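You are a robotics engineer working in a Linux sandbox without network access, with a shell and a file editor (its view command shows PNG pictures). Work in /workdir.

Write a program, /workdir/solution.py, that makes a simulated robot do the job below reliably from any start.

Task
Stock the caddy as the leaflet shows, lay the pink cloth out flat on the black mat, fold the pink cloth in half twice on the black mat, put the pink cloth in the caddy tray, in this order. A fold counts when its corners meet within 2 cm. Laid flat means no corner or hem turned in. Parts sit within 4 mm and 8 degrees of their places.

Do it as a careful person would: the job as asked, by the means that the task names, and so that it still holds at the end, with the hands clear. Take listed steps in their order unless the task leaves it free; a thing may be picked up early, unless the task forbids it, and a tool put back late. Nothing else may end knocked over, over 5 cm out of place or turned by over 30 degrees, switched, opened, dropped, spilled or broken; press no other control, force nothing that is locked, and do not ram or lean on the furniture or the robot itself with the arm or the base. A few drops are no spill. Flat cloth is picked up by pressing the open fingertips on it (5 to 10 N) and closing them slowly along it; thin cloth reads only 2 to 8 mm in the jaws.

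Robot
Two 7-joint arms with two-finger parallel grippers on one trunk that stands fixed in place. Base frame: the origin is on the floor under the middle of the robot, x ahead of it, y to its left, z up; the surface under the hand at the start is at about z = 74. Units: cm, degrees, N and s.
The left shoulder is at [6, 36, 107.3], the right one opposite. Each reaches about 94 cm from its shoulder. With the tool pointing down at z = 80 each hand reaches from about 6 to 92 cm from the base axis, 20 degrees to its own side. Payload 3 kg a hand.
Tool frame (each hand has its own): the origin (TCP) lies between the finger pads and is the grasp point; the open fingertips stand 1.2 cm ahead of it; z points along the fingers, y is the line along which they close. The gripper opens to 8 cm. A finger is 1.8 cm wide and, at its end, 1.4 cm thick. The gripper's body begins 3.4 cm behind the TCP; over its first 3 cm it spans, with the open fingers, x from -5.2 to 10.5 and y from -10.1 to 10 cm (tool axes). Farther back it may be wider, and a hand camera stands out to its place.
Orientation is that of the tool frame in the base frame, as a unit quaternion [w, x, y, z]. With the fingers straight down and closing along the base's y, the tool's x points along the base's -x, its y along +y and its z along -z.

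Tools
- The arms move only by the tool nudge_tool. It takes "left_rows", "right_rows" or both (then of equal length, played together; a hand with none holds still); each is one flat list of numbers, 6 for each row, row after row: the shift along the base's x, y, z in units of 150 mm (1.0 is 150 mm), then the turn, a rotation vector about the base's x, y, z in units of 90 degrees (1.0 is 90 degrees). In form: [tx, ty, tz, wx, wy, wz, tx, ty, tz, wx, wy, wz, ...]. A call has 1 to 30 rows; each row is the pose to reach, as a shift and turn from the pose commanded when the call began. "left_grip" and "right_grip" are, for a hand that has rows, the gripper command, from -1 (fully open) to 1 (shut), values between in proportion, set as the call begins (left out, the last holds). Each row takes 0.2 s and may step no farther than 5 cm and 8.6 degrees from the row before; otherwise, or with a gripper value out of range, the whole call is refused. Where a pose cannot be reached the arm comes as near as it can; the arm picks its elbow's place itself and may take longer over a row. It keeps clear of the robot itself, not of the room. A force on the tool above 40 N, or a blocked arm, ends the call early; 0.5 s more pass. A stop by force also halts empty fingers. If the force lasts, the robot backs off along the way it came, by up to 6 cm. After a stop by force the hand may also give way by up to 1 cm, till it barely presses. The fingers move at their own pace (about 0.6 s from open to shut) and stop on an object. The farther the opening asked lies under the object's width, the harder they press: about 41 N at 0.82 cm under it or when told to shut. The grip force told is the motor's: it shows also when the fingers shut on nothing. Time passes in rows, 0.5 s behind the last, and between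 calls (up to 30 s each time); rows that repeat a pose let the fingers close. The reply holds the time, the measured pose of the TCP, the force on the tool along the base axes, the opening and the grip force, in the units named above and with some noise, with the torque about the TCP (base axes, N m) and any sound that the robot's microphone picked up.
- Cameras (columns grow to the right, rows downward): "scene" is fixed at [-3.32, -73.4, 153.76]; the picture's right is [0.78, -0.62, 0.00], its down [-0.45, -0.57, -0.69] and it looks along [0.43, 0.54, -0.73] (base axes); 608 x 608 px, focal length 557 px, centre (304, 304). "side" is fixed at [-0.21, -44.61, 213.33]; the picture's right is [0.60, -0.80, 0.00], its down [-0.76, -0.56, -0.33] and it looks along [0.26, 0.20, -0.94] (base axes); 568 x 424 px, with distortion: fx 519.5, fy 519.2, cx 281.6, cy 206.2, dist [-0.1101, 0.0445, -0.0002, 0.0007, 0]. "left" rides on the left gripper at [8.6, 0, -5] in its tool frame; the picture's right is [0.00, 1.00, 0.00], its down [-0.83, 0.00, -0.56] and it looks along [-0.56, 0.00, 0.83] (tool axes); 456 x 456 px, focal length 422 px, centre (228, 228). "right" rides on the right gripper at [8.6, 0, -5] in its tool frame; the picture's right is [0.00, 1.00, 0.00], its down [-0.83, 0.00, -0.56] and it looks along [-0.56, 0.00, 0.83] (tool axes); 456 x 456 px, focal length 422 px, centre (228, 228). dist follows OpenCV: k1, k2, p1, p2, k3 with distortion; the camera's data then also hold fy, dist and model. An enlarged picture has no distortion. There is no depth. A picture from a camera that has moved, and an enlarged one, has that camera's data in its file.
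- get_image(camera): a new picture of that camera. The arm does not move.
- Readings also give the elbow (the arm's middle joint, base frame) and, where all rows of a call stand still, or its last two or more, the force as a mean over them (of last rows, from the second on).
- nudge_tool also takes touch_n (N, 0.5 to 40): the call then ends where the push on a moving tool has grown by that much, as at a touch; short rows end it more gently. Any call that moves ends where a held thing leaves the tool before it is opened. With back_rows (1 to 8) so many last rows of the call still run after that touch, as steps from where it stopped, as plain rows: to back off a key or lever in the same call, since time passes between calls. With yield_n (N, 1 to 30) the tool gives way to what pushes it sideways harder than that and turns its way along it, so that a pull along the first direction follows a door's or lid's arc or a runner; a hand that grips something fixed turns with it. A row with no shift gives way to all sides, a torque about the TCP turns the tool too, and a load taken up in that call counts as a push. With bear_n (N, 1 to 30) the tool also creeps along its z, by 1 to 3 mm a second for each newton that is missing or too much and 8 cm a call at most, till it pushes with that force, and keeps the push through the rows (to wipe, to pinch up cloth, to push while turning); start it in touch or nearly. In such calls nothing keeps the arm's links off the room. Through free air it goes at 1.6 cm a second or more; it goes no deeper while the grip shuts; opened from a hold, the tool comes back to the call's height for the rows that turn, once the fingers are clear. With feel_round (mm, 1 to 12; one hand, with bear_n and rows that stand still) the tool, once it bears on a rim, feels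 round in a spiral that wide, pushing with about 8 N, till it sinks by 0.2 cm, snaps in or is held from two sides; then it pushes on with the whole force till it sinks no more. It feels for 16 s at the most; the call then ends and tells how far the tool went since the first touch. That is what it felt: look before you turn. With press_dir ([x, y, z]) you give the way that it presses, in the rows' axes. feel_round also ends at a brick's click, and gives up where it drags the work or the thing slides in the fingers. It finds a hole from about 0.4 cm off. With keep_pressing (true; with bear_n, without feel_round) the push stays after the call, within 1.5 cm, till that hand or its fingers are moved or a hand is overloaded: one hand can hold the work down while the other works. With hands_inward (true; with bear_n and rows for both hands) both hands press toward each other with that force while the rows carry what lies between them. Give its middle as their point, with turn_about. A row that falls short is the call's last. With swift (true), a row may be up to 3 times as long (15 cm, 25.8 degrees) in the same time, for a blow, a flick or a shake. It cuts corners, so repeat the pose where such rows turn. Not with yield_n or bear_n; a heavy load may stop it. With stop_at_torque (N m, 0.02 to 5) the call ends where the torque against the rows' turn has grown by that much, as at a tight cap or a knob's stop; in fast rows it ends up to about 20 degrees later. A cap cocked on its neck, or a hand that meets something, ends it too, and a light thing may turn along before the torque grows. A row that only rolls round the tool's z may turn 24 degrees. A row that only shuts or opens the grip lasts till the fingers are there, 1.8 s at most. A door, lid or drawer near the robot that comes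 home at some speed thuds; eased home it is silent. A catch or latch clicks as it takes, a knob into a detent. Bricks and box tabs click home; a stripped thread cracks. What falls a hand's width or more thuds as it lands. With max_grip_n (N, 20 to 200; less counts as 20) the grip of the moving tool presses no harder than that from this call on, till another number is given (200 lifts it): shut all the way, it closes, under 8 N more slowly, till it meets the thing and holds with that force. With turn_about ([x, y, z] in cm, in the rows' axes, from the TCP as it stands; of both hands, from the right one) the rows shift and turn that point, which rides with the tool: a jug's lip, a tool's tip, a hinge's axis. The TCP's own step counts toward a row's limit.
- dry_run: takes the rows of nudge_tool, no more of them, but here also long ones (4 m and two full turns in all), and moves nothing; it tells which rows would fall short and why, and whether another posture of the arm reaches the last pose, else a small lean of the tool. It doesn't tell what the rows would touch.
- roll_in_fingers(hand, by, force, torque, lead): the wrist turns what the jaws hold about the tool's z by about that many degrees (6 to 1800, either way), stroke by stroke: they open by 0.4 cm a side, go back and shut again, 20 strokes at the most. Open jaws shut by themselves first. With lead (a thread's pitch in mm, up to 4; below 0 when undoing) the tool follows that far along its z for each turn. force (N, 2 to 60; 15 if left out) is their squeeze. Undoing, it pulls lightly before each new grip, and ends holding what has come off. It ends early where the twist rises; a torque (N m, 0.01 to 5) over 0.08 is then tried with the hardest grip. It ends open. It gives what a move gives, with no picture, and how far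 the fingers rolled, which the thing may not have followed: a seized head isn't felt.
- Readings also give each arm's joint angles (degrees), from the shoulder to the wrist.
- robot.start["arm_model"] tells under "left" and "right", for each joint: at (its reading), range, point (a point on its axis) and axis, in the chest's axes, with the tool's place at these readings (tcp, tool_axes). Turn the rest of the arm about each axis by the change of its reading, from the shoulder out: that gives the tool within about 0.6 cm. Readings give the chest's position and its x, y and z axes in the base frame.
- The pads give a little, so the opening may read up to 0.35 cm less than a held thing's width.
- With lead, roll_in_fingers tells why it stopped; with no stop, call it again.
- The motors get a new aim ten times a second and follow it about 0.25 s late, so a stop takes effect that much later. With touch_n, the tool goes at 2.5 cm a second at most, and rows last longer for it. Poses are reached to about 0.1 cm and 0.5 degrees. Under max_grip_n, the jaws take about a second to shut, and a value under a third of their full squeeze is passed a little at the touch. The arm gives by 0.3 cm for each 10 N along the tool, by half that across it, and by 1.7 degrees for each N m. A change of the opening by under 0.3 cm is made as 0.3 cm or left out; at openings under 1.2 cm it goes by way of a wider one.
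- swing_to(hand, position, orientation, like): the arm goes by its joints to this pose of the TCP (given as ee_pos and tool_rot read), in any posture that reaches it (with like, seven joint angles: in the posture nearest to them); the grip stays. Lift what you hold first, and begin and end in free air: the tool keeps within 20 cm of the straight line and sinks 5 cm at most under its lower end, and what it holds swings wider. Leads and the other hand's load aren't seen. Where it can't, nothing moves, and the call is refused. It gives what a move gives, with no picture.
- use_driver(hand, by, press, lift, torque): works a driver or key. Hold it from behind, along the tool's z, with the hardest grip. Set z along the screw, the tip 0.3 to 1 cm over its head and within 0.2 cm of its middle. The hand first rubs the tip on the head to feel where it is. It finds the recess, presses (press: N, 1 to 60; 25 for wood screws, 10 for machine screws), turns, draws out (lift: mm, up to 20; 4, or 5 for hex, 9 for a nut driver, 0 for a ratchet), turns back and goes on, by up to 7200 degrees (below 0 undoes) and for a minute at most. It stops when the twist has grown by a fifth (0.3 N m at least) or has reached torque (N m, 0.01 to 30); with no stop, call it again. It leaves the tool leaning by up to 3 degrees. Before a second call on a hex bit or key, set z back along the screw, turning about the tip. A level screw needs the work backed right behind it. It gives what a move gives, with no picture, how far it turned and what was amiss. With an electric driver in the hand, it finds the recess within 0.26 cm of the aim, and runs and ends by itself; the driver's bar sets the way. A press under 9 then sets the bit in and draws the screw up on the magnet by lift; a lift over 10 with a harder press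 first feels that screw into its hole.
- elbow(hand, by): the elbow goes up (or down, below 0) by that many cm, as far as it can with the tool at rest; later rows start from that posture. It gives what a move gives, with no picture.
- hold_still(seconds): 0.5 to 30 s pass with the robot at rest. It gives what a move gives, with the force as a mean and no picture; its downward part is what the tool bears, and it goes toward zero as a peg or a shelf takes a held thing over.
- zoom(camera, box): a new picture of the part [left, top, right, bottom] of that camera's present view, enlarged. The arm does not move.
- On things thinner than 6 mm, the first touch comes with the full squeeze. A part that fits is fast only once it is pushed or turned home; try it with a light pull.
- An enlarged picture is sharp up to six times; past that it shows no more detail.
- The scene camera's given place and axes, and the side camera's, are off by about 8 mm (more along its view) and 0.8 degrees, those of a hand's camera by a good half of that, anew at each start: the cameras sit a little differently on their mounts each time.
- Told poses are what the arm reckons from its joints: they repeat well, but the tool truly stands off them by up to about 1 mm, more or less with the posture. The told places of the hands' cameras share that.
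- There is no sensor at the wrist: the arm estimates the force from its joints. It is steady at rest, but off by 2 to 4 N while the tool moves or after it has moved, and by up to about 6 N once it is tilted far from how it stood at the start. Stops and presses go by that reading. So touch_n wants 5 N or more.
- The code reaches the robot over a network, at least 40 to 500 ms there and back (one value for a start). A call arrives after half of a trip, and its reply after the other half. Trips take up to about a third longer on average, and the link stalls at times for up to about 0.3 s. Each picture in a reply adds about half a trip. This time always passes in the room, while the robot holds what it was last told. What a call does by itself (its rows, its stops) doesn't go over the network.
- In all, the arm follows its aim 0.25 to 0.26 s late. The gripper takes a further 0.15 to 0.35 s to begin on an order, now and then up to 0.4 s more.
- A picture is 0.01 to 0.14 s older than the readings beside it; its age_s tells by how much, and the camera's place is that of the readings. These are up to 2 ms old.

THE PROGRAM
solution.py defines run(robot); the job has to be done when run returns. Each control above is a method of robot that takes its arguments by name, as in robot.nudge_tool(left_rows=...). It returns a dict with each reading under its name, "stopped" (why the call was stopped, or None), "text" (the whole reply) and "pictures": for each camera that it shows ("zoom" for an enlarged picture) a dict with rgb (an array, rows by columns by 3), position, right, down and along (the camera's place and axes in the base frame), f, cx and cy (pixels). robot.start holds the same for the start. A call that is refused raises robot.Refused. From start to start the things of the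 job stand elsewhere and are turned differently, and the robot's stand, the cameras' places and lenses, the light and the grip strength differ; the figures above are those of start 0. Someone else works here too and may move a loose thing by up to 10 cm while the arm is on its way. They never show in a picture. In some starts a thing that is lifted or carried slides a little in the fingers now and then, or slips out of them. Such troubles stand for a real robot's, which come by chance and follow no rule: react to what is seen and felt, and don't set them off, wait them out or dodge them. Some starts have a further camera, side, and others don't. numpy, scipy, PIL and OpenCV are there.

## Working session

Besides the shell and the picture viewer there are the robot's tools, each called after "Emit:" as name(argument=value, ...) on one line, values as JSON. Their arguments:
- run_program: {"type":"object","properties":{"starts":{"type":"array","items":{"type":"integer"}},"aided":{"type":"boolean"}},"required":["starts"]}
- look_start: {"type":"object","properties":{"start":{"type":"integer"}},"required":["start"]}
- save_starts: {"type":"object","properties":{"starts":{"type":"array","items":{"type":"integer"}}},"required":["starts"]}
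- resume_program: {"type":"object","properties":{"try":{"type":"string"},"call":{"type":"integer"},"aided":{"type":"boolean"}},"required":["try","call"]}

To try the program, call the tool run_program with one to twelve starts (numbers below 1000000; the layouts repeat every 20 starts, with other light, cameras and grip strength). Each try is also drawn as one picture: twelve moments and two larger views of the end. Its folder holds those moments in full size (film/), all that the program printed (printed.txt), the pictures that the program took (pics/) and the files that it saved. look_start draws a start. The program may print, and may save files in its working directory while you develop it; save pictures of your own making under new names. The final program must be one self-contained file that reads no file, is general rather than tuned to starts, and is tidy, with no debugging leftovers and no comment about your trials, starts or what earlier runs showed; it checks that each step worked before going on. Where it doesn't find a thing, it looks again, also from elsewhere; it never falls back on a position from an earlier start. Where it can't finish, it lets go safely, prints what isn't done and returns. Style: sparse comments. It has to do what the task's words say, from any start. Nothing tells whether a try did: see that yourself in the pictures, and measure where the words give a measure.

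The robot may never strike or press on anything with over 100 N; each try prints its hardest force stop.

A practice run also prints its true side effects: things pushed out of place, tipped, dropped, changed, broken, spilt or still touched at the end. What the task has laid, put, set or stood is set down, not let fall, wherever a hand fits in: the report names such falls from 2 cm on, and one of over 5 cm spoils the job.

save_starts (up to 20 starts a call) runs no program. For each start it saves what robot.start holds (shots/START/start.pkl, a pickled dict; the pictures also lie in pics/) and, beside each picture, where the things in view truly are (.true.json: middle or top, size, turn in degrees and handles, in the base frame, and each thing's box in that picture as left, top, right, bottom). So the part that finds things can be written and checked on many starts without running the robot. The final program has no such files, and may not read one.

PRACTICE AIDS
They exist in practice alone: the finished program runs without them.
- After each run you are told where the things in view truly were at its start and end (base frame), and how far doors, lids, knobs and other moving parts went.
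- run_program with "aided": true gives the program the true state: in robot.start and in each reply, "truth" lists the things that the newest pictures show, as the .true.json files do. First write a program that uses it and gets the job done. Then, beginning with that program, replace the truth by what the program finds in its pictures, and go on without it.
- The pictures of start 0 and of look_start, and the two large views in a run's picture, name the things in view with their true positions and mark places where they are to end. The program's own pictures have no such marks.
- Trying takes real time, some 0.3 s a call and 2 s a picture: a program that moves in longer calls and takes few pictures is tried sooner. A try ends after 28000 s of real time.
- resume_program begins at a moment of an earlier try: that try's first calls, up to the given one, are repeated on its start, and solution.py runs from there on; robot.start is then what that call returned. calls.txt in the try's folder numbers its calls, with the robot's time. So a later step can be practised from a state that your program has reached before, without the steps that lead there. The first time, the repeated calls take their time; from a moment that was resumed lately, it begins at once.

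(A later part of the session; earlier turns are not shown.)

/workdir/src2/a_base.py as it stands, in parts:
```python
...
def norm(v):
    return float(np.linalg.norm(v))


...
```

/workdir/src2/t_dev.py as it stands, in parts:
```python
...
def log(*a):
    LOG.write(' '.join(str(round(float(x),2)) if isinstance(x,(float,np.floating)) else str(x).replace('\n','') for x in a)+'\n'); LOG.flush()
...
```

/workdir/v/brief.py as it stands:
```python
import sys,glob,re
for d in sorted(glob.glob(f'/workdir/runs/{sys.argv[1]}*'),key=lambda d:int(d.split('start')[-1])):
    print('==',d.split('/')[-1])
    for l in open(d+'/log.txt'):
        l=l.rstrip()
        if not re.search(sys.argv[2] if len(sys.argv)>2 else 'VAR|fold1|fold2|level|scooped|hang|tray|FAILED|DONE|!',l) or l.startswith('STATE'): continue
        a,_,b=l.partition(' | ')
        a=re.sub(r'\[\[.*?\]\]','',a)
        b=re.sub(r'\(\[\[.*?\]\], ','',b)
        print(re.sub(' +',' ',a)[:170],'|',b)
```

```bash
cd /workdir && python3 v/brief.py 097 'fold1|fold2|shut|scooped|laid|tray|^FAILED|!' | cut -c1-190
```

```text
== 097_start100
 ! limit 81.5 right [-38.0, -26.0, 45.0, 172.0, 35.0, 33.0, -27.0] [36.0, -38.0, 89.0, 0.0, 0.0, 0.0] | 
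 ! limit 104.9 right [-23.0, -29.0, 43.0, 174.0, 36.0, 34.0, -15.0] [35.0, -32.0, 89.0, 0.0, 0.0, 0.0] | 
 ! limit 271.8 left [-132.0, -41.0, 161.0, 118.0, 17.0, 8.0, -72.0] [63.0, 9.0, 77.0, -90.0, 0.0, 18.0] | 
[173] 334 fold1 area 0.499 [29.7 15.1 30. 14.8] [0. 0. 0.4 0.3] | 0.49, 75.7, [0.8, 29.8])
 ! limit 344.2 right [21.0, 26.0, 12.0, 141.0, 58.0, 9.0, -117.0] [46.0, -14.0, 76.0, 91.0, 15.0, -0.0] | 
[188] 366 shut 0.46 0.37 | 0.43, 79.1, [0.6, 23.3])
[196] 387 fold2 area 0.263 [15.4 15.4 15.6 15. ] [0.1 0. 0.3 0. ] | 0.26, 75.9, [1.0, 1.6])
[212] 416 scooped 0.94 | 0.23, 77.3, [0.9, 1.7])
 ! limit 423.0 left [32.0, -32.0, -21.0, 173.0, 16.0, 34.0, -88.0] [36.0, 24.0, 94.0, -90.0, 20.0, 0.0] | 
[223] 444 laid | 0.26, 76.4, [0.9, 2.0])
[235] 466 tray area 0.252 [15.2 15. 15.2 14.8]  | 0.26, 76.2, [1.1, 1.8])
== 097_start101
 ! limit 216.2 left [65.0, 31.0, -19.0, 58.0, 10.0, 92.0, 119.0] [48.0, -20.0, 119.0, 70.0, 0.0, 0.0] | 
 ! limit 425.5 left [63.0, 32.0, -17.0, 58.0, 9.0, 92.0, 118.0] [48.0, -20.0, 119.0, 70.0, 0.0, 0.0] | 
 ! limit 467.4 left [62.0, 31.0, -15.0, 58.0, 8.0, 92.0, 119.0] [48.0, -20.0, 119.0, 70.0, 0.0, 0.0] | 
[289] 649 fold1 area 0.498 [29.7 15.2 30.1 14.8] [0. 0. 0.3 0.6] | 0.5, 75.5, [0.8, 29.7])
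[311] 699 shut 0.35 0.38 | 0.45, 78.9, [0.8, 26.1])
 ! limit 710.9 right [48.0, 32.0, -17.0, 151.0, -1.0, -33.0, -49.0] [48.0, -13.0, 78.0, 90.0, 12.0, -30.0] | 
 ! reach 710.9 {'left': ([43.0, 0.0, 78.0, -90.0, 14.0, 30.0], [47.0, 0.0, 78.0, -90.0, 14.0, 30.0], 37, [71.6, 37.4, -25.7, 140.6, 3.9, -23.5, -35.3]), 'right': ([43.0,  | 
FAILED cloth: out of reach; starting over @711 | 
 ! 1062.6 stopped in row 1 (right hand): the force on the tool passed its limit at 40 ['pinch', 'pinch', 'shut', 'set_opening'] [([53.07, -8.77, 75.58], 0.38)] | 
[519] 1235 fold1 area 0.498 [29.6 15. 30. 15. ] [0. 0. 0.7 0.5] | 0.5, 75.9, [1.1, 29.2])
[534] 1269 shut 0.42 0.38 | 0.42, 79.1, [1.1, 22.9])
 ! limit 1282.8 right [48.0, 32.0, -17.0, 151.0, -0.0, -32.0, -50.0] [48.0, -13.0, 78.0, 90.0, 12.0, -30.0] | 
 ! reach 1282.8 {'left': ([43.0, 0.0, 78.0, -90.0, 14.0, 30.0], [47.0, 0.0, 78.0, -91.0, 14.0, 30.0], 37, [70.0, 37.2, -24.3, 140.4, 4.3, -24.1, -37.1]), 'right': ([43.0, | 
FAILED cloth: out of reach; starting over @1283 | 
 ! 1343.5 stopped in row 1 (right hand): the force on the tool passed its limit at 40 ['pinch', 'pinch', 'shut', 'set_opening'] [([43.66, -10.98, 75.71], 0.28)] | 
[674] 1619 fold1 area 0.503 [29.6 15.1 30.4 14.9] [0. 0. 0.5 0.4] | 0.51, 77.1, [2.4, 29.3])
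[689] 1654 shut 0.45 0.38 | 0.42, 79.0, [2.4, 22.9])
 ! limit 1665.9 right [49.0, 32.0, -17.0, 151.0, -0.0, -33.0, -50.0] [48.0, -13.0, 79.0, 90.0, 12.0, -30.0] | 
 ! reach 1665.9 {'left': ([43.0, 0.0, 78.0, -90.0, 14.0, 30.0], [47.0, 0.0, 78.0, -90.0, 14.0, 30.0], 37, [72.6, 37.8, -27.7, 140.4, -0.3, -23.4, -31.7]), 'right': ([43.0 | 
FAILED cloth: out of reach; starting over @1666 | 
 ! 1912.8 stopped in row 2 (left hand): the force on the tool passed its limit at 40 ['pinch', 'pinch', 'shut', 'set_opening'] [([62.36, 10.15, 75.53], 0.28)] | 
[919] 2199 fold1 area 0.502 [29.9 15. 30. 15.1] [0. 0. 0.3 0.5] | 0.5, 75.9, [1.3, 29.8])
[941] 2245 shut 0.42 0.38 | 0.42, 79.0, [1.6, 23.2])
 ! limit 2257.0 right [46.0, 32.0, -14.0, 150.0, 2.0, -33.0, -53.0] [49.0, -13.0, 78.0, 90.0, 12.0, -30.0] | 
 ! reach 2257.0 {'left': ([43.0, 0.0, 78.0, -90.0, 14.0, 30.0], [49.0, 0.0, 78.0, -90.0, 14.0, 30.0], 37, [68.5, 37.8, -24.6, 138.7, 2.1, -22.8, -35.7]), 'right': ([43.0, | 
FAILED cloth: out of reach; starting over @2257 | 
[1044] 2510 fold1 area 0.495 [29.1 14.9 30.4 14.9] [0. 0. 0.4 0.8] | 0.5, 75.9, [1.0, 29.6])
[1065] 2557 shut 0.24 0.28 | 0.43, 79.1, [1.2, 25.5])
FAILED stopping: the fingers did not get hold of both layers @2557 | 
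PRINT not done: fold the cloth twice; put the cloth in the tray @2567 | 
== 097_start102
 ! limit 174.8 left [16.0, 15.0, 30.0, 84.0, -8.0, 82.0, 116.0] [53.0, -6.0, 119.0, 70.0, 0.0, 0.0] | 
 ! limit 216.2 left [7.0, 17.0, 41.0, 84.0, -11.0, 83.0, 118.0] [53.0, -6.0, 119.0, 70.0, 0.0, 0.0] | 
 ! limit 265.8 left [7.0, 17.0, 42.0, 84.0, -11.0, 83.0, 118.0] [53.0, -6.0, 119.0, 70.0, 0.0, 0.0] | 
[222] 448 fold1 area 0.506 [29.6 15.2 30.4 15. ] [0. 0. 0.4 0.6] | 0.5, 76.3, [1.1, 29.4])
[237] 476 shut 0.41 0.38 | 0.42, 79.0, [0.5, 23.3])
 ! limit 486.9 left [30.0, 31.0, -5.0, 150.0, 0.0, -32.0, -59.0] [51.0, 15.0, 79.0, -89.0, 14.0, 29.0] | 
 ! reach 486.9 {'left': ([48.0, 15.0, 78.0, -90.0, 14.0, 30.0], [51.0, 15.0, 79.0, -89.0, 14.0, 29.0], 33, [30.4, 31.2, -4.6, 149.8, 0.2, -32.4, -58.9]), 'right': ([48.0, | 
FAILED cloth: out of reach; starting over @487 | 
[412] 871 fold1 area 0.509 [29.9 15.4 30. 15. ] [0. 0. 0.1 0.5] | 0.5, 77.0, [0.6, 29.1])
[427] 901 shut 0.49 0.38 | 0.44, 78.9, [0.7, 24.6])
 ! limit 911.1 left [25.0, 32.0, 0.0, 148.0, 3.0, -33.0, -64.0] [52.0, 15.0, 79.0, -90.0, 14.0, 30.0] | 
 ! reach 911.1 {'left': ([48.0, 15.0, 78.0, -90.0, 14.0, 30.0], [52.0, 15.0, 79.0, -90.0, 14.0, 30.0], 33, [24.8, 32.4, 0.5, 148.0, 3.1, -33.2, -64.0]), 'right': ([48.0,  | 
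FAILED cloth: out of reach; starting over @911 | 
[531] 1148 fold1 area 0.498 [30.1 15.3 30.2 14.6] [0.2 0. 0.3 0.5] | 0.49, 75.9, [1.3, 29.7])
[546] 1177 shut 0.47 0.38 | 0.43, 79.0, [1.1, 23.6])
 ! limit 1188.0 left [31.0, 33.0, -6.0, 148.0, -3.0, -33.0, -57.0] [52.0, 15.0, 78.0, -90.0, 14.0, 30.0] | 
 ! reach 1188.0 {'left': ([48.0, 15.0, 78.0, -90.0, 14.0, 30.0], [52.0, 15.0, 78.0, -90.0, 14.0, 30.0], 33, [30.8, 32.6, -6.4, 148.0, -2.6, -33.0, -57.4]), 'right': ([48. | 
FAILED cloth: out of reach; starting over @1188 | 
 ! limit 1482.9 left [6.0, 17.0, 42.0, 84.0, -11.0, 84.0, 118.0] [53.0, -6.0, 119.0, 70.0, 0.0, 0.0] | 
[744] 1654 fold1 area 0.500 [29.8 15. 30.5 14.7] [0. 0. 0.4 0.7] | 0.49, 76.1, [0.7, 29.9])
[759] 1683 shut 0.43 0.31 | 0.43, 79.2, [0.5, 24.4])
 ! limit 1693.4 left [32.0, 32.0, -8.0, 149.0, -2.0, -33.0, -57.0] [51.0, 15.0, 79.0, -90.0, 14.0, 30.0] | 
 ! reach 1693.4 {'left': ([48.0, 15.0, 78.0, -90.0, 14.0, 30.0], [51.0, 15.0, 79.0, -90.0, 14.0, 30.0], 33, [32.5, 32.0, -7.5, 149.0, -2.4, -33.0, -56.6]), 'right': ([48. | 
FAILED cloth: out of reach; starting over @1693 | 
 ! limit 2026.6 left [20.0, 14.0, 26.0, 84.0, -6.0, 83.0, 116.0] [53.0, -6.0, 119.0, 70.0, 0.0, 0.0] | 
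 ! limit 2103.2 left [14.0, 15.0, 32.0, 84.0, -8.0, 83.0, 117.0] [53.0, -6.0, 119.0, 70.0, 0.0, 0.0] | 
 ! limit 2144.3 left [4.0, 17.0, 44.0, 84.0, -12.0, 83.0, 119.0] [53.0, -6.0, 119.0, 70.0, 0.0, 0.0] | 
[1016] 2316 fold1 area 0.504 [29.9 15.4 29.7 14.9] [0. 0. 0.3 0.2] | 0.52, 75.5, [0.5, 29.4])
[1031] 2347 shut 0.45 0.38 | 0.45, 79.0, [0.5, 25.0])
 ! limit 2357.7 left [28.0, 32.0, -2.0, 148.0, 2.0, -33.0, -62.0] [52.0, 15.0, 79.0, -90.0, 14.0, 30.0] | 
 ! reach 2357.7 {'left': ([48.0, 15.0, 78.0, -90.0, 14.0, 30.0], [52.0, 15.0, 79.0, -90.0, 14.0, 30.0], 33, [27.8, 32.1, -2.3, 148.2, 2.0, -33.0, -61.8]), 'right': ([48.0 | 
FAILED stopping: out of reach @2358 | 
PRINT not done: fold the cloth twice; put the cloth in the tray @2377 | 
== 097_start103
[218] 410 fold1 area 0.506 [29.7 15.3 30.4 15.1] [0. 0. 0.5 0.5] | 0.51, 75.5, [1.0, 29.8])
[233] 439 shut 0.51 0.4 | 0.43, 79.0, [1.2, 23.7])
 ! limit 449.5 left [15.0, 33.0, 7.0, 148.0, 4.0, -33.0, -71.0] [53.0, 17.0, 78.0, -90.0, 14.0, 30.0] | 
[241] 456 fold2 area 0.270 [15.6 15.4 15.9 15.5] [0.1 0. 0.5 0.1] | 0.27, 76.2, [1.3, 1.6])
 ! limit 470.9 right [164.0, -71.0, -91.0, 80.0, -69.0, 92.0, 4.0] [64.0, 3.0, 101.0, 61.0, 1.0, 2.0] | 
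 ! reach 470.9 {'right': ([64.0, 16.0, 78.0, 93.0, 10.0, 4.0], [64.0, 3.0, 101.0, 61.0, 1.0, 2.0], 69, [163.7, -71.2, -90.6, 80.5, -68.9, 91.8, 3.6])} | 
 ! reach 473.4 {'right': ([64.0, 16.0, 78.0, 93.0, 10.0, 4.0], [64.0, 3.0, 101.0, 61.0, 0.0, 3.0], 69, [164.0, -69.7, -92.4, 80.3, -67.0, 90.6, 3.2])} | 
FAILED cloth: the hand did not get to its place: out of reach; starting over @473 | 
 ! 697.8 stopped in row 1 (left hand): the force on the tool passed its limit at 40 ['pinch', 'pinch', 'shut', 'set_opening'] [([57.97, 40.75, 75.27], 1.12)] | 
 ! reach 796.9 {'right': ([58.0, 7.0, 78.0, 87.0, 0.0, 0.0], [58.0, 9.0, 99.0, 15.0, -12.0, -0.0], 59, [15.9, 40.7, 33.3, 76.2, -15.2, 79.6, 33.8])} | 
[485] 1015 fold1 area 0.506 [30. 15.1 30.1 15.1] [0. 0. 0.5 0.4] | 0.51, 75.7, [2.4, 29.8])
[500] 1043 shut 0.43 0.34 | 0.43, 78.9, [1.9, 23.6])
 ! limit 1054.1 left [11.0, 33.0, 12.0, 147.0, 8.0, -33.0, -75.0] [53.0, 17.0, 78.0, -90.0, 14.0, 30.0] | 
[508] 1062 fold2 area 0.268 [15.6 15.4 15.6 15.3] [0.2 0.1 0. 0.1] | 0.26, 76.2, [1.3, 2.0])
[524] 1090 scooped 0.97 | 0.22, 77.9, [1.6, 2.1])
[535] 1120 laid | 0.26, 77.3, [2.0, 2.5])
[547] 1141 tray area 0.250 [15.4 14.1 15.3 15.2]  | 0.26, 76.7, [1.7, 2.4])
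== 097_start105
 ! limit 82.9 right [6.0, -18.0, 13.0, 170.0, 8.0, 28.0, 12.0] [37.0, -27.0, 89.0, 0.0, 0.0, 0.0] | 
 ! 213.5 stopped in row 1 (right hand): the force on the tool passed its limit at 40 ['pinch', 'pinch', 'shut', 'set_opening'] [([34.44, 13.27, 75.52], 0.29)] | 
 ! 264.1 stopped in row 1 (left hand): the force on the tool passed its limit at 40 ['pinch', 'pinch', 'shut', 'set_opening'] [([48.25, 26.69, 75.71], 3.46)] | 
[213] 521 fold1 area 0.496 [29.5 14.9 30.3 14.9] [0. 0. 0.3 0.5] | 0.51, 75.7, [0.6, 29.9])
[235] 573 shut 0.32 0.42 | 0.42, 79.3, [1.2, 25.2])
FAILED cloth: the fingers did not get hold of both layers; starting over @573 | 
 ! 629.3 stopped in row 1 (right hand): the force on the tool passed its limit at 40 ['pinch', 'pinch', 'shut', 'set_opening'] [([45.82, 9.91, 75.51], 1.5)] | 
 ! 631.9 stopped in row 1 (right hand): the force on the tool passed its limit at 40 ['pinch', 'pinch', 'shut', 'set_opening'] [([45.88, 9.69, 75.51], 0.26)] | 
[358] 905 fold1 area 0.500 [29.6 15.2 30.1 14.9] [0. 0. 0.4 0.5] | 0.51, 75.6, [1.0, 29.9])
[373] 941 shut 0.48 0.38 | 0.43, 79.1, [1.1, 23.7])
 ! limit 964.5 left [83.0, 16.0, -64.0, 132.0, -164.0, -33.0, 114.0] [41.0, 21.0, 92.0, -75.0, 1.0, 10.0] | 
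 ! reach 964.5 {'left': ([51.0, 16.0, 96.0, 0.0, -27.0, 0.0], [41.0, 21.0, 92.0, -75.0, 1.0, 10.0], 51, [83.1, 15.7, -63.5, 132.5, -163.6, -32.8, 113.5]), 'right': ([42.0 | 
 ! reach 968.4 {'left': ([51.0, 16.0, 96.0, 0.0, -27.0, 0.0], [41.0, 21.0, 92.0, -74.0, 1.0, 10.0], 51, [84.0, 16.0, -64.2, 132.4, -163.8, -32.6, 114.8]), 'right': ([42.0 | 
[384] 968 fold2 area 0.270 [15.6 15.8 15.1 15.5] [0.1 0. 0.4 0.1] | 0.26, 76.3, [0.8, 2.1])
 ! reach 970.7 {'left': ([42.0, 46.0, 110.0, 0.0, 0.0, 0.0], [41.0, 21.0, 92.0, -74.0, 1.0, 10.0], 37, [84.4, 15.7, -64.6, 132.6, -164.2, -32.6, 114.9])} | 
 ! reach 974.7 {'left': ([42.0, 46.0, 110.0, 0.0, 0.0, 0.0], [41.0, 22.0, 92.0, -74.0, 1.0, 10.0], 37, [84.6, 15.7, -64.9, 132.7, -164.2, -32.6, 115.4])} | 
[403] 1009 scooped 0.8 | 0.21, 77.8, [0.9, 1.5])
[414] 1043 laid | 0.24, 78.4, [1.1, 2.2])
[426] 1068 tray area 0.249 [15. 14.9 15. 14.8]  | 0.26, 77.5, [1.4, 2.6])
== 097_start106
 ! 127.4 stopped in row 1 (right hand): it sank and bears again, or is held from two ['run', 'stock', 'insert', 'move'] [([52.44, -36.95, 81.76], 1.4)] | 
 ! 176.6 stopped in row 1 (right hand): the force on the tool passed its limit at 40 ['pinch', 'pinch', 'shut', 'set_opening'] [([52.01, -13.65, 75.53], 1.87)] | 
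 ! 177.9 stopped in row 1 (right hand): the force on the tool passed its limit at 40 ['hold_diagonal', 'pinch', 'pinch', 'shut'] [([51.83, -13.7, 75.51], 0.29)] | 
[166] 326 fold1 area 0.502 [29.9 15.2 29.8 14.9] [0. 0. 0.5 0.1] | 0.49, 75.6, [0.6, 29.7])
[181] 358 shut 0.43 0.36 | 0.42, 79.0, [1.1, 23.3])
[189] 380 fold2 area 0.263 [15.4 15.3 15.9 15.1] [0.3 0.1 1. 0. ] | 0.26, 77.4, [0.8, 2.8])
 ! 409.2 stopped in row 1 (right hand): the held thing left the tool; the commanded ['put_cloth_away', 'stow', 'scoop', 'move'] [([51.23, -5.44, 75.85], 1.62)] | 
[205] 412 scooped 0.58 | 0.21, 78.5, [1.3, 2.8])
[216] 443 laid | 0.26, 76.8, [0.4, 2.8])
[228] 465 tray area 0.251 [15.1 14.7 15.6 14.9]  | 0.27, 76.8, [0.4, 3.0])
== 097_start107
 ! limit 15.9 right [17.0, -29.0, 9.0, 171.0, 7.0, 38.0, -40.0] [34.0, -23.0, 93.0, 60.0, 0.0, 0.0] | 
 ! limit 41.2 right [4.0, -23.0, 19.0, 174.0, 15.0, 29.0, 23.0] [34.0, -27.0, 89.0, -15.0, 0.0, 0.0] | 
 ! limit 66.9 right [-62.0, -83.0, 81.0, 174.0, 81.0, 84.0, -55.0] [32.0, -39.0, 89.0, 0.0, 0.0, 0.0] | 
 ! limit 137.7 right [-62.0, -89.0, 83.0, 174.0, 83.0, 90.0, -56.0] [32.0, -39.0, 89.0, 0.0, 0.0, 0.0] | 
 ! limit 353.1 left [-141.0, -37.0, 164.0, 125.0, 32.0, 3.0, -94.0] [63.0, 19.0, 77.0, -90.0, 0.0, 18.0] | 
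[217] 419 fold1 area 0.496 [29.7 15.1 29.8 14.9] [0. 0. 0.4 0.8] | 0.5, 76.5, [2.3, 29.7])
[232] 453 shut 0.41 0.31 | 0.43, 78.9, [2.3, 23.3])
[240] 475 fold2 area 0.258 [15.4 15.4 15.3 14.8] [0.2 0.1 0.2 0. ] | 0.26, 77.4, [1.0, 3.6])
 ! 502.0 stopped in row 1 (right hand): the held thing left the tool; the commanded ['put_cloth_away', 'stow', 'scoop', 'move'] [([46.45, 9.26, 75.86], 0.99)] | 
[255] 503 scooped 0.58 | 0.22, 78.4, [1.0, 3.4])
 ! limit 511.0 left [22.0, -38.0, -34.0, 173.0, -0.0, 42.0, -97.0] [35.0, 35.0, 94.0, -90.0, 20.0, 0.0] | 
[266] 535 laid | 0.25, 77.9, [1.6, 3.8])
[278] 558 tray area 0.248 [15.5 14.4 14.8 15.1]  | 0.27, 76.4, [1.0, 3.7])
== 097_start111
 ! limit 81.3 right [-8.0, -21.0, 1.0, 173.0, 1.0, 28.0, -7.0] [36.0, -40.0, 89.0, 0.0, 0.0, 0.0] | 
 ! limit 105.6 right [-40.0, -56.0, 74.0, 171.0, 69.0, 58.0, -29.0] [34.0, -28.0, 89.0, 0.0, 0.0, 0.0] | 
 ! limit 187.9 left [74.0, 18.0, -25.0, 79.0, 8.0, 84.0, 118.0] [45.0, -16.0, 119.0, 70.0, 0.0, 0.0] | 
 ! limit 339.0 left [8.0, 35.0, 35.0, 133.0, -83.0, 28.0, 116.0] [38.0, -1.0, 76.0, 1.0, 15.0, -0.0] | 
[185] 373 fold1 area 0.494 [29.7 14.7 29.8 15. ] [0. 0. 0.4 0.3] | 0.51, 75.8, [0.8, 29.7])
[213] 427 shut 0.23 0.39 | 0.43, 79.3, [0.9, 25.8])
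FAILED cloth: the fingers did not get hold of both layers; starting over @427 | 
 ! limit 456.4 left [73.0, 18.0, -24.0, 79.0, 8.0, 84.0, 118.0] [45.0, -16.0, 119.0, 70.0, 0.0, 0.0] | 
 ! limit 611.1 left [8.0, 35.0, 35.0, 133.0, -83.0, 28.0, 115.0] [39.0, -1.0, 76.0, 0.0, 15.0, -0.0] | 
[306] 644 fold1 area 0.497 [29.6 15. 29.9 15. ] [0. 0. 0.4 0.6] | 0.51, 76.8, [2.2, 29.7])
[321] 671 shut 0.48 0.3 | 0.42, 79.0, [2.0, 23.5])
 ! limit 682.3 left [82.0, 36.0, -34.0, 154.0, -2.0, -33.0, -27.0] [41.0, 5.0, 79.0, -90.0, 14.0, 30.0] | 
 ! reach 682.3 {'left': ([39.0, 5.0, 78.0, -90.0, 14.0, 30.0], [41.0, 5.0, 79.0, -90.0, 14.0, 30.0], 31, [81.8, 35.6, -34.0, 154.2, -1.7, -32.8, -27.0]), 'right': ([39.0, | 
FAILED cloth: out of reach; starting over @682 | 
 ! 775.3 stopped in row 19 (left hand): the held thing left the tool; the commanded ['run', 'open_out', 'stretch', 'carry'] [([52.26, 17.08, 109.96], 0.0)] | 
 ! limit 850.9 left [73.0, 18.0, -24.0, 79.0, 7.0, 84.0, 118.0] [45.0, -16.0, 119.0, 70.0, 0.0, 0.0] | 
[474] 1039 fold1 area 0.502 [29.7 15.2 30.3 14.9] [0. 0. 0.4 0.6] | 0.51, 76.3, [2.2, 29.9])
[489] 1069 shut 0.46 0.38 | 0.43, 79.1, [2.0, 23.6])
 ! limit 1080.6 left [86.0, 36.0, -36.0, 156.0, -1.0, -33.0, -25.0] [39.0, 5.0, 78.0, -90.0, 14.0, 30.0] | 
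[497] 1088 fold2 area 0.261 [15.4 15.5 15.5 14.9] [0.1 0.1 0.2 0.1] | 0.26, 76.0, [1.0, 3.0])
[513] 1119 scooped 0.92 | 0.21, 77.5, [0.8, 1.5])
 ! limit 1126.7 left [26.0, -34.0, -25.0, 172.0, 10.0, 38.0, -94.0] [36.0, 29.0, 94.0, -90.0, 20.0, 0.0] | 
[524] 1149 laid | 0.25, 77.6, [2.2, 2.5])
[536] 1170 tray area 0.250 [15.3 15.2 14.9 14.8]  | 0.26, 76.9, [2.4, 3.3])
== 097_start112
 ! limit 228.4 right [4.0, -9.0, 13.0, 170.0, 5.0, 19.0, -38.0] [37.0, -28.0, 85.0, 50.0, 0.0, 0.0] | 
[164] 325 fold1 area 0.500 [29.7 15. 30.2 15. ] [0. 0. 0.5 0.3] | 0.52, 75.6, [0.6, 30.0])
 ! limit 333.2 right [2.0, 24.0, 8.0, 141.0, 44.0, 19.0, -124.0] [51.0, -28.0, 77.0, 90.0, 16.0, 0.0] | 
[179] 358 shut 0.49 0.43 | 0.43, 79.1, [0.7, 23.6])
 ! limit 359.1 right [6.0, 18.0, -1.0, 144.0, 36.0, 21.0, -119.0] [51.0, -32.0, 80.0, 90.0, 12.0, 0.0] | 
 ! reach 372.1 {'left': ([39.0, -15.0, 86.0, -90.0, 14.0, 30.0], [39.0, -15.0, 82.0, -90.0, 14.0, 31.0], 44, [99.5, 40.4, -42.3, 128.7, -20.7, -5.4, 4.9]), 'right': ([39. | 
[187] 377 fold2 area 0.261 [15.4 15.5 15.3 15.1] [0.1 0.1 0.2 0. ] | 0.27, 76.1, [0.7, 1.6])
[203] 406 scooped 0.78 | 0.21, 78.1, [0.4, 1.1])
 ! limit 425.7 right [19.0, 3.0, -53.0, 145.0, 5.0, 33.0, -128.0] [44.0, -62.0, 90.0, 90.0, 0.0, 0.0] | 
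[214] 437 laid | 0.25, 77.4, [1.3, 2.8])
 ! limit 444.3 right [8.0, 37.0, -25.0, 122.0, 34.0, 28.0, -134.0] [58.0, -55.0, 76.0, 90.0, 0.0, 0.0] | 
[226] 459 tray area 0.251 [15.4 15.1 14.7 14.8]  | 0.26, 76.3, [1.1, 2.3])
== 097_start113
 ! limit 119.7 right [-3.0, -20.0, -5.0, 172.0, -4.0, 28.0, -4.0] [37.0, -40.0, 89.0, 0.0, 0.0, 0.0] | 
[173] 365 fold1 area 0.498 [30. 15.1 29.6 14.9] [0. 0. 0.3 0.3] | 0.51, 75.6, [0.7, 29.9])
 ! limit 374.3 right [19.0, 25.0, 4.0, 138.0, 51.0, 16.0, -115.0] [51.0, -19.0, 77.0, 88.0, 16.0, 0.0] | 
 ! 391.9 stopped in row 1 (right hand): the force on the tool passed its limit at 40 ['pinch', 'pinch', 'shut', 'set_opening'] [([50.84, -18.93, 75.68], 0.29)] | 
 ! limit 391.9 right [18.0, 28.0, 5.0, 137.0, 54.0, 15.0, -118.0] [51.0, -19.0, 76.0, 88.0, 16.0, -0.0] | 
 ! limit 409.8 right [19.0, 28.0, 4.0, 136.0, 53.0, 16.0, -117.0] [51.0, -18.0, 76.0, 88.0, 16.0, 0.0] | 
[204] 425 shut 0.49 0.54 | 0.4, 80.2, [0.4, 23.9])
[212] 446 fold2 area 0.261 [15.4 15.3 15.5 15. ] [0.2 0. 0.2 0.1] | 0.26, 75.8, [0.9, 1.3])
[228] 479 scooped 0.9 | 0.21, 77.9, [0.5, 1.0])
 ! limit 486.4 left [39.0, -28.0, -17.0, 171.0, 21.0, 30.0, -85.0] [36.0, 20.0, 94.0, -91.0, 20.0, 0.0] | 
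[239] 510 laid | 0.24, 78.1, [1.1, 2.1])
[251] 532 tray area 0.249 [15. 14.9 15. 14.8]  | 0.26, 76.4, [0.7, 2.2])
== 097_start114
 ! limit 191.7 left [54.0, 30.0, -6.0, 62.0, 3.0, 80.0, 119.0] [53.0, -20.0, 119.0, 70.0, -4.0, -7.0] | 
[198] 374 fold1 area 0.509 [29.8 15.3 30.6 15. ] [0. 0. 0.5 0.5] | 0.5, 75.4, [0.8, 30.1])
[213] 403 shut 0.4 0.32 | 0.44, 78.8, [0.9, 25.4])
 ! limit 414.5 right [38.0, 32.0, -11.0, 150.0, -1.0, -33.0, -55.0] [50.0, -15.0, 78.0, 90.0, 12.0, -30.0] | 
 ! reach 414.5 {'left': ([48.0, -2.0, 78.0, -90.0, 14.0, 30.0], [50.0, -2.0, 78.0, -90.0, 14.0, 30.0], 42, [69.7, 39.7, -26.3, 134.7, -1.8, -20.7, -31.3]), 'right': ([48. | 
FAILED cloth: out of reach; starting over @414 | 
 ! 668.1 stopped in row 1 (left hand): the held thing left the tool; the commanded p ['run', 'open_out', 'pinch', 'pinch'] [([54.13, 3.87, 76.45], 0.0)] | 
[377] 796 fold1 area 0.505 [29.7 15.2 30.3 15. ] [0. 0. 0.7 0.6] | 0.5, 75.8, [1.7, 29.6])
[392] 827 shut 0.36 0.34 | 0.44, 79.0, [1.6, 25.7])
 ! limit 838.0 right [38.0, 32.0, -11.0, 149.0, -1.0, -33.0, -55.0] [51.0, -15.0, 78.0, 90.0, 12.0, -30.0] | 
 ! reach 838.0 {'left': ([48.0, -2.0, 78.0, -90.0, 14.0, 30.0], [50.0, -2.0, 78.0, -90.0, 14.0, 30.0], 42, [73.1, 40.8, -31.9, 134.2, -13.4, -20.2, -19.9]), 'right': ([48 | 
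FAILED cloth: out of reach; starting over @838 | 
[591] 1298 fold1 area 0.506 [29.9 15.2 29.9 15.1] [0. 0. 0.8 0.4] | 0.5, 76.0, [1.2, 29.5])
[606] 1328 shut 0.41 0.34 | 0.42, 78.9, [1.3, 23.4])
 ! limit 1338.5 right [38.0, 32.0, -10.0, 150.0, 3.0, -33.0, -58.0] [50.0, -15.0, 79.0, 89.0, 12.0, -30.0] | 
 ! reach 1338.5 {'left': ([48.0, -2.0, 78.0, -90.0, 14.0, 30.0], [50.0, -2.0, 78.0, -90.0, 14.0, 30.0], 42, [71.3, 40.0, -27.9, 134.7, -3.4, -20.5, -28.8]), 'right': ([48 | 
FAILED cloth: out of reach; starting over @1338 | 
[697] 1538 fold1 area 0.512 [30.1 15.4 29.9 15.2] [0. 0. 0.4 0.2] | 0.52, 75.6, [0.8, 29.7])
[712] 1568 shut 0.41 0.34 | 0.43, 78.9, [0.9, 23.2])
 ! limit 1580.5 right [41.0, 32.0, -14.0, 150.0, -3.0, -33.0, -53.0] [51.0, -15.0, 79.0, 90.0, 12.0, -30.0] | 
 ! reach 1580.5 {'left': ([48.0, -2.0, 78.0, -90.0, 14.0, 30.0], [49.0, -2.0, 78.0, -90.0, 14.0, 30.0], 42, [70.3, 39.4, -26.7, 134.9, -2.1, -20.2, -31.0]), 'right': ([48 | 
FAILED cloth: out of reach; starting over @1580 | 
 ! 1695.7 stopped in row 8 (right hand): the force on the tool passed its limit at 40 ['pinch', 'pinch', 'press', 'move'] [([43.97, -5.26, 75.56], 4.45)] | 
 ! 1697.9 stopped in row 1 (right hand): the force on the tool passed its limit at 40 ['pinch', 'pinch', 'shut', 'set_opening'] [([43.98, -5.25, 75.53], 0.2)] | 
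 ! limit 1769.9 left [57.0, 30.0, -12.0, 61.0, 7.0, 81.0, 117.0] [53.0, -20.0, 119.0, 70.0, -4.0, -7.0] | 
[920] 2020 fold1 area 0.509 [29.9 15.3 30. 15.3] [0. 0. 0.9 0.4] | 0.5, 75.7, [2.0, 29.7])
[935] 2049 shut 0.22 0.31 | 0.44, 78.9, [2.4, 25.0])
FAILED stopping: the fingers did not get hold of both layers @2049 | 
PRINT not done: fold the cloth twice; put the cloth in the tray @2056 | 
== 097_start118
 ! limit 302.6 left [45.0, 30.0, 5.0, 59.0, -2.0, 91.0, 119.0] [53.0, -16.0, 119.0, 70.0, 0.0, 0.0] | 
 ! limit 343.9 left [45.0, 30.0, 4.0, 59.0, -2.0, 91.0, 118.0] [53.0, -16.0, 119.0, 70.0, 0.0, 0.0] | 
 ! limit 386.8 left [45.0, 30.0, 5.0, 59.0, -2.0, 91.0, 118.0] [53.0, -16.0, 119.0, 70.0, 0.0, 0.0] | 
[342] 752 fold1 area 0.509 [30.2 15.2 30. 15.2] [0. 0. 0.4 0.3] | 0.51, 75.3, [0.9, 29.5])
[357] 782 shut 0.44 0.35 | 0.43, 79.1, [0.9, 23.2])
 ! limit 793.1 right [54.0, 33.0, -13.0, 147.0, 12.0, -29.0, -54.0] [48.0, -8.0, 78.0, 90.0, 12.0, -30.0] | 
[365] 800 fold2 area 0.265 [15.4 15.4 15.8 15.1] [0.1 0. 0.4 0.1] | 0.26, 76.2, [1.0, 1.8])
 ! limit 813.2 right [164.0, -88.0, -102.0, 90.0, -84.0, 80.0, -22.0] [59.0, 5.0, 78.0, 94.0, 0.0, 4.0] | 
 ! limit 833.3 right [163.0, -88.0, -104.0, 92.0, -81.0, 78.0, -21.0] [56.0, 4.0, 76.0, 94.0, 0.0, 8.0] | 
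[381] 833 scooped 0.79 | 0.23, 77.7, [1.1, 3.1])
[392] 863 laid | 0.26, 76.8, [0.8, 2.2])
[404] 885 tray area 0.251 [15.2 15. 15.2 14.8]  | 0.27, 76.2, [1.1, 1.6])
```

```bash
cd /workdir
cat > v/corn.py <<'E'
import sys,glob,re,numpy as np
np.set_printoptions(precision=1,suppress=True,linewidth=200,sign=' ')
pat=sys.argv[2] if len(sys.argv)>2 else 'fold1|fold2|scooped|laid|tray'
for d in sorted(glob.glob(f'/workdir/runs/{sys.argv[1]}*'),key=lambda d:int(d.split('start')[-1])):
    L=[]
    for l in open(d+'/log.txt'):
        m=re.match(r'\[(\d+)\] \d+ (\w+) (.*?) ?\| \((\[\[.*?\]\]), ([\d.]+)',l)
        if m: L.append((m[2],np.array(eval(m[4])),m[1],m[3]))
    for k,(t,q,n,a) in enumerate(L):
        if t!='fold1' or not any(x[0]=='fold2' for x in L[k:k+5]): continue
        flat=L[k-1][1]; c=flat[:,:2].mean(0)
        idx=lambda sx,sy: int(np.argmax((flat[:,:2]-c)@[sx,sy]))
        order=[idx(-1,-1),idx(-1,1),idx(1,1),idx(1,-1)]
        print('==',d.split('/')[-1],'own idx top..bottom',order,'flat z',flat[order,2]-74.4)
        for t,q,n,a in L[k:]:
            if t not in('fold1','beak','inside','shut','fold2','scooped','hang','laid','tray','patted'): break
            if not re.fullmatch(pat,t): continue
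            q=q[order]; D=np.linalg.norm(q[:,None]-q,axis=2)
            if t=='fold1': print(f'  {t:8}[{n}] near',q[0]-q[1],'far',q[3]-q[2])
            else: print(f'  {t:8}[{n}] x',q[:,0]-np.median(q[:,0]),'y',q[:,1]-np.median(q[:,1]),'z',q[:,2]-q[:,2].min(),f'{D.max():.1f}',a[:5] if t=='scooped' else '')
E
python3 v/corn.py 097; python3 v/corn.py 091 fold2
```

```text
== 097_start100 own idx top..bottom [0, 1, 2, 3] flat z [ 0.2  0.   0.   0. ]
  fold1   [173] near [-0.7 -0.1  0. ] far [-0.5 -0.5 -0.4]
  fold2   [196] x [ 0.1 -0.8 -0.   0.3] y [ 0.3 -0.2  0.2 -0.3] z [ 0.   0.   1.2  1.2] 1.6 
  scooped [212] x [-0.5 -0.4  0.4  0.3] y [ 0.2 -0.1  0.1 -0.3] z [ 0.8  0.   1.5  1. ] 1.7 0.94
  laid    [223] x [-0.1 -1.   0.1  0.4] y [ 0.1  0.2 -0.1 -0.8] z [ 0.   0.   1.5  1.1] 2.0 
  tray    [235] x [ 0.3 -1.  -0.2  0.2] y [ 0.   0.4  0.  -0.5] z [ 0.   0.   1.2  1. ] 1.8 
== 097_start103 own idx top..bottom [0, 3, 2, 1] flat z [ 0.   0.   0.4  0.4]
  fold1   [218] near [-0.7 -0.3  0. ] far [-0.1 -0.3 -0.9]
  fold2   [241] x [ 0.2 -1.  -0.2  0.3] y [ 0.1  0.2 -0.2 -0.5] z [ 0.   0.1  1.4  0.1] 1.6 
== 097_start103 own idx top..bottom [2, 3, 0, 1] flat z [ 0.3  0.9  0.   2.2]
  fold1   [485] near [-0.6 -0.2 -1. ] far [-1.8 -1.5 -0.2]
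  fold2   [508] x [ 0.4 -0.6  0.   0. ] y [ 0.1 -0.2  0.5 -1.1] z [ 0.1  0.   1.8  0.8] 2.0 
  scooped [524] x [-0.1 -0.2  0.1  0.1] y [ 0.1 -0.1  0.6 -1.4] z [ 0.   0.1  1.7  1. ] 2.1 0.97
  laid    [535] x [ 1.7 -0.7  0.4 -0.4] y [-0.3  0.3  1.1 -0.8] z [ 0.   0.   1.5  0.5] 2.5 
  tray    [547] x [ 1.2 -1.2  0.3 -0.3] y [-0.2  0.2  0.8 -0.8] z [ 0.   0.   1.4  0.2] 2.4 
== 097_start105 own idx top..bottom [0, 1, 2, 3] flat z [ 0.  0.  0.  0.]
  fold1   [358] near [-0.9 -0.3  0.1] far [-0.3 -0.3 -0.1]
  fold2   [384] x [-0.1 -1.7  0.   0.3] y [ 0.1  0.1 -0.1 -0.4] z [ 0.   0.3  0.8  0.8] 2.1 
  scooped [403] x [-0.1 -0.2  0.1  0.3] y [ 0.   0.1  0.  -0.5] z [ 0.   0.1  1.5  0.6] 1.5 0.8
  laid    [414] x [-0.1 -0.1  0.1  0.5] y [ 0.2 -0.1  0.1 -0.4] z [ 0.1  0.   2.2  0.8] 2.2 
  tray    [426] x [ 0.6 -1.7 -0.6  0.7] y [-0.1 -0.1  0.7  0.1] z [ 0.   0.1  1.4  1.2] 2.6 
== 097_start106 own idx top..bottom [0, 1, 2, 3] flat z [ 0.2  0.2  0.   0. ]
  fold1   [166] near [-0.2 -0.3 -0.5] far [-0.2 -0.5 -0.3]
  fold2   [189] x [ 0.2 -2.  -0.2  0.4] y [-0.1  0.9  0.1 -0.4] z [ 0.1  0.   0.6  0.5] 2.8 
  scooped [205] x [-0.1 -0.2  1.2  0. ] y [-0.   0.7  0.1 -0.3] z [ 0.1  0.   2.4  1.4] 2.8 0.58
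  laid    [216] x [ 0.  -2.   0.1  0. ] y [-0.4  1.5  0.1 -0.1] z [ 0.   0.   0.4  0.2] 2.8 
  tray    [228] x [ 0.  -2.4  0.   0. ] y [-0.3  1.5  0.2 -0.1] z [ 0.   0.   0.3  0.1] 3.0 
== 097_start107 own idx top..bottom [0, 3, 2, 1] flat z [ 0.5  1.9  0.5  0.3]
  fold1   [217] near [-1.1  0.5 -2. ] far [-0.5 -0.6 -0.6]
  fold2   [240] x [ 0.1 -1.2 -0.1  0.2] y [ 0.2 -1.6  0.   0. ] z [ 1.6  0.   3.   2.1] 3.6 
  scooped [255] x [-0.1 -0.2  0.3  0. ] y [ 0.2 -2.1  0.3 -0.2] z [ 1.2  0.   2.4  2.1] 3.4 0.58
  laid    [266] x [-0.1 -1.7  1.1  0.1] y [ 0.2 -1.6 -0.2  0.4] z [ 0.9  0.   2.1  1. ] 3.8 
  tray    [278] x [-0.2 -2.9  0.2  0.5] y [ 0.2 -1.2 -0.1  0.2] z [ 0.4  0.   1.2  0.2] 3.7 
== 097_start111 own idx top..bottom [2, 3, 0, 1] flat z [ 0.1  1.6  0.1  0.5]
  fold1   [474] near [-1.3  0.5 -1.7] far [-0.5 -0.5 -0.7]
  fold2   [497] x [-0.  -2.2  0.1  0.2] y [ 0.4 -1.3  0.3 -0.4] z [ 0.   0.   1.2  0.5] 3.0 
  scooped [513] x [-0.  -0.   0.4  0.1] y [ 0.2 -0.1  0.  -0.7] z [ 0.9  0.   1.4  1.3] 1.5 0.92
  laid    [524] x [ 0.9 -1.5 -0.8  0.8] y [ 0.2 -0.2  0.7 -0.5] z [ 0.1  0.   1.9  0.4] 2.5 
  tray    [536] x [ 1.4 -1.4 -1.2  1.2] y [ 0.3 -0.3  1.4 -0.3] z [ 0.   0.   1.7  0.3] 3.3 
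== 097_start112 own idx top..bottom [0, 1, 2, 3] flat z [ 0.2  0.   0.6  0. ]
  fold1   [164] near [-0.5 -0.1 -0.1] far [-0.2 -0.2 -0.5]
  fold2   [187] x [-0.1 -1.2  0.   0.2] y [ 0.1 -0.1  0.2 -0.2] z [ 0.   0.   0.9  0.3] 1.6 
  scooped [203] x [-0.1 -0.2  0.2  0.1] y [-0.1  0.1  0.1 -0.2] z [ 0.8  0.   1.   0.8] 1.1 0.78
  laid    [214] x [-1.5 -0.5  0.6  0.5] y [ 0.2  0.2 -0.8 -0.2] z [ 0.8  0.   2.2  1. ] 2.8 
  tray    [226] x [-0.1 -1.2  0.1  0.2] y [ 0.2  0.7 -0.5 -0.2] z [ 0.   0.   1.5  0.4] 2.3 
== 097_start113 own idx top..bottom [2, 3, 0, 1] flat z [ 0.   0.1  0.   1. ]
  fold1   [173] near [-0.4 -0.3  0. ] far [-0.6 -0.4 -0.2]
  fold2   [212] x [ 0.3 -0.6 -0.   0.1] y [ 0.   0.   0.1 -0.2] z [ 0.   0.   1.1  0.9] 1.3 
  scooped [228] x [-0.3 -0.4  0.3  0.3] y [-0.1 -0.1  0.3  0.1] z [ 0.   0.1  0.7  0.2] 1.0 0.9
  laid    [239] x [-0.3 -0.5  0.3  0.5] y [ 0.   0.   0.3 -0.2] z [ 0.   0.   1.9  0.7] 2.1 
  tray    [251] x [ 0.3 -1.7 -0.3  0.3] y [-0.4  0.6  0.2 -0.2] z [ 0.   0.1  0.5  0.6] 2.2 
== 097_start118 own idx top..bottom [1, 0, 3, 2] flat z [ 0.8  0.3  0.8  0.1]
  fold1   [342] near [-0.1 -0.2 -0.8] far [ 0.1  0.1 -0.9]
  fold2   [365] x [ 0.3 -0.5 -0.2  0.2] y [-0.4  0.   0.   0.2] z [ 0.8  0.   1.8  0.9] 1.8 
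  scooped [381] x [-0.1  0.1  0.7 -0.1] y [-0.2  0.2 -0.6  0.3] z [ 1.   0.   2.9  1.6] 3.1 0.79
  laid    [392] x [ 0.1 -0.8  0.4 -0. ] y [-0.2  0.4 -0.1  0.1] z [ 0.   0.   1.8  0.3] 2.2 
  tray    [404] x [ 0.4 -0.9 -0.2  0.2] y [-0.2  0.4 -0.   0.1] z [ 0.   0.   1.4  0.1] 1.6 
== 091_start1 own idx top..bottom [2, 3, 0, 1] flat z [ 0.3  0.3  0.   0. ]
  fold2   [148] x [-0.1 -0.8  0.1  0.2] y [-0.  -0.   0.5  0.1] z [ 0.4  0.   0.9  0.6] 1.4 
== 091_start2 own idx top..bottom [0, 1, 2, 3] flat z [ 0.6  0.   0.   0.7]
  fold2   [126] x [ 0.1 -1.1 -0.   0.2] y [-0.1  0.   0.  -0.4] z [ 0.4  0.   0.5  0.5] 1.4 
== 091_start3 own idx top..bottom [0, 3, 2, 1] flat z [ 0.   0.   0.5  0. ]
  fold2   [129] x [-0.2 -1.   0.2  0.2] y [ 0.1 -0.1  0.1 -0.1] z [ 0.   0.   1.   0.7] 1.6 
== 091_start3 own idx top..bottom [0, 3, 2, 1] flat z [ 0.   0.   0.2  0. ]
  fold2   [312] x [-0.1 -1.5  0.1  0.3] y [ 0.1 -0.1  0.3 -0.1] z [ 0.   0.   0.6  0.4] 1.8 
== 091_start5 own idx top..bottom [0, 3, 2, 1] flat z [ 0.2  0.1  0.4  0. ]
  fold2   [314] x [ 0.1 -0.6  0.   0. ] y [ 0.1 -0.1 -1.1  0.2] z [ 0.1  0.   1.2  1.2] 1.7 
== 091_start6 own idx top..bottom [0, 1, 2, 3] flat z [ 0.4  0.   0.   1. ]
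  fold2   [137] x [ 1.9 -2.3 -1.9  3.5] y [-10.4   6.8   6.9  -6.8] z [ 0.   0.6  0.9  1. ] 17.7 
== 091_start14 own idx top..bottom [0, 1, 2, 3] flat z [ 0.   0.   0.1  0. ]
  fold2   [188] x [ 0.  -1.6 -0.   0. ] y [-0.3 -0.1  0.3  0.1] z [ 0.   0.3  0.9  0.8] 1.7 
== 091_start16 own idx top..bottom [0, 3, 2, 1] flat z [ 0.6  0.4  0.   0. ]
  fold2   [140] x [ 0.  -1.  -0.   0.1] y [-0.  -0.2  0.4  0.1] z [ 0.3  0.   0.6  0.6] 1.3 
== 091_start18 own idx top..bottom [0, 3, 2, 1] flat z [ 0.5  0.   0.   0. ]
  fold2   [137] x [ 0.1 -0.8 -0.1  0.3] y [-0.1  0.   0.5  0. ] z [ 0.1  0.   0.4  0.4] 1.2 
```

```bash
cd /workdir && cat v/notes.py; grep -E "beak|inside|shut|fold1|fold2" runs/097_start106/log.txt runs/097_start100/log.txt | cut -c1-260; rm -f v/m.png; python3 v/notes.py 097_start106,097_start100,097_start107,097_start112 'fold1|inside|shut|fold2|laid|tray' 6 300
```

```text
import sys,glob,cv2,re,os
sys.path.insert(0,'/workdir/v'); from pk import mont
# notes.py RUNS(comma) regex cols size
ims=[];lab=[]
for r in sys.argv[1].split(','):
  for d in sorted(glob.glob(f'/workdir/runs/{r}*'),key=lambda d:int(d.split('start')[-1])):
    for f in sorted(glob.glob(d+'/n*.png')):
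        if re.search(sys.argv[2],os.path.basename(f)): ims.append(cv2.imread(f)[...,::-1]); lab.append(d.split('start')[-1]+' '+os.path.basename(f)[1:-4])
mont(ims,int(sys.argv[3]),int(sys.argv[4]),labels=lab)
runs/097_start106/log.txt:   ! 176.6 stopped in row 1 (right hand): the force on the tool passed its limit at 40 ['pinch', 'pinch', 'shut', 'set_opening'] [([52.01, -13.65, 75.53], 1.87)]
runs/097_start106/log.txt:   ! 177.9 stopped in row 1 (right hand): the force on the tool passed its limit at 40 ['hold_diagonal', 'pinch', 'pinch', 'shut'] [([51.83, -13.7, 75.51], 0.29)]
runs/097_start106/log.txt:[166] 326 fold1 area 0.502 [[ 41.1 -19. ] [ 71.1 -19.3] [ 71.1  -4.1] [ 41.3  -4. ]] [29.9 15.2 29.8 14.9] [0.  0.  0.5 0.1] | ([[41.2, -4.7, 74.4], [41.4, -4.4, 74.9], [70.9, -4.8, 74.8], [70.7, -5.3, 74.5]], 0.49, 75.6, [0.6, 29.7])
runs/097_start106/log.txt:[177] 353 beak | ([[41.3, -5.5, 74.4], [41.6, -5.5, 75.0], [70.6, -6.0, 74.8], [70.6, -6.0, 74.5]], 0.48, 76.1, [0.7, 29.3])
runs/097_start106/log.txt:[179] 357 inside | ([[43.7, -7.8, 74.4], [44.0, -7.9, 75.0], [68.1, -8.2, 74.8], [68.2, -8.2, 74.5]], 0.44, 79.0, [0.7, 24.5])
runs/097_start106/log.txt:[181] 358 shut 0.43 0.36 | ([[44.2, -7.8, 74.4], [45.1, -7.5, 74.9], [67.3, -8.0, 74.7], [67.5, -8.0, 74.5]], 0.42, 79.0, [1.1, 23.3])
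runs/097_start106/log.txt:[189] 380 fold2 area 0.263 [[ 41.8 -18.4] [ 57.1 -16.9] [ 56.4  -1.6] [ 40.6  -3.3]] [15.4 15.3 15.9 15.1] [0.3 0.1 1.  0. ] | ([[56.0, -3.0, 74.6], [53.7, -2.0, 74.5], [55.5, -2.7, 75.1], [56.1, -3.3, 75.0]], 0.26, 77.4, [0.8, 2.8])
runs/097_start100/log.txt:[173] 334 fold1 area 0.499 [[ 31.3 -14.2] [ 61.  -14.1] [ 61.    1. ] [ 31.    0.6]] [29.7 15.1 30.  14.8] [0.  0.  0.4 0.3] | ([[31.0, 0.3, 74.7], [31.7, 0.4, 74.7], [60.8, 0.2, 75.7], [60.3, -0.3, 75.3]], 0.49, 75.7, [0.8, 29.8])
runs/097_start100/log.txt:[184] 361 beak | ([[31.1, -0.3, 74.8], [31.9, -0.4, 74.8], [60.4, -0.9, 75.7], [60.0, -1.0, 75.4]], 0.48, 76.1, [0.8, 29.3])
runs/097_start100/log.txt:[186] 365 inside | ([[33.4, -2.7, 74.7], [34.3, -2.9, 74.8], [58.1, -3.2, 75.6], [57.9, -3.3, 75.3]], 0.45, 79.1, [0.9, 24.7])
runs/097_start100/log.txt:[188] 366 shut 0.46 0.37 | ([[34.1, -2.6, 74.8], [34.7, -2.8, 74.8], [57.4, -2.8, 75.5], [57.2, -3.0, 75.3]], 0.43, 79.1, [0.6, 23.3])
runs/097_start100/log.txt:[196] 387 fold2 area 0.263 [[ 37.9 -13.6] [ 53.2 -12.4] [ 51.9   3. ] [ 36.4   1.4]] [15.4 15.4 15.6 15. ] [0.1 0.  0.3 0. ] | ([[51.4, 2.5, 74.4], [50.5, 2.0, 74.4], [51.3, 2.4, 75.6], [51.6, 1.9, 75.6]], 0.26, 75.9, [1.0, 1.6])
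```

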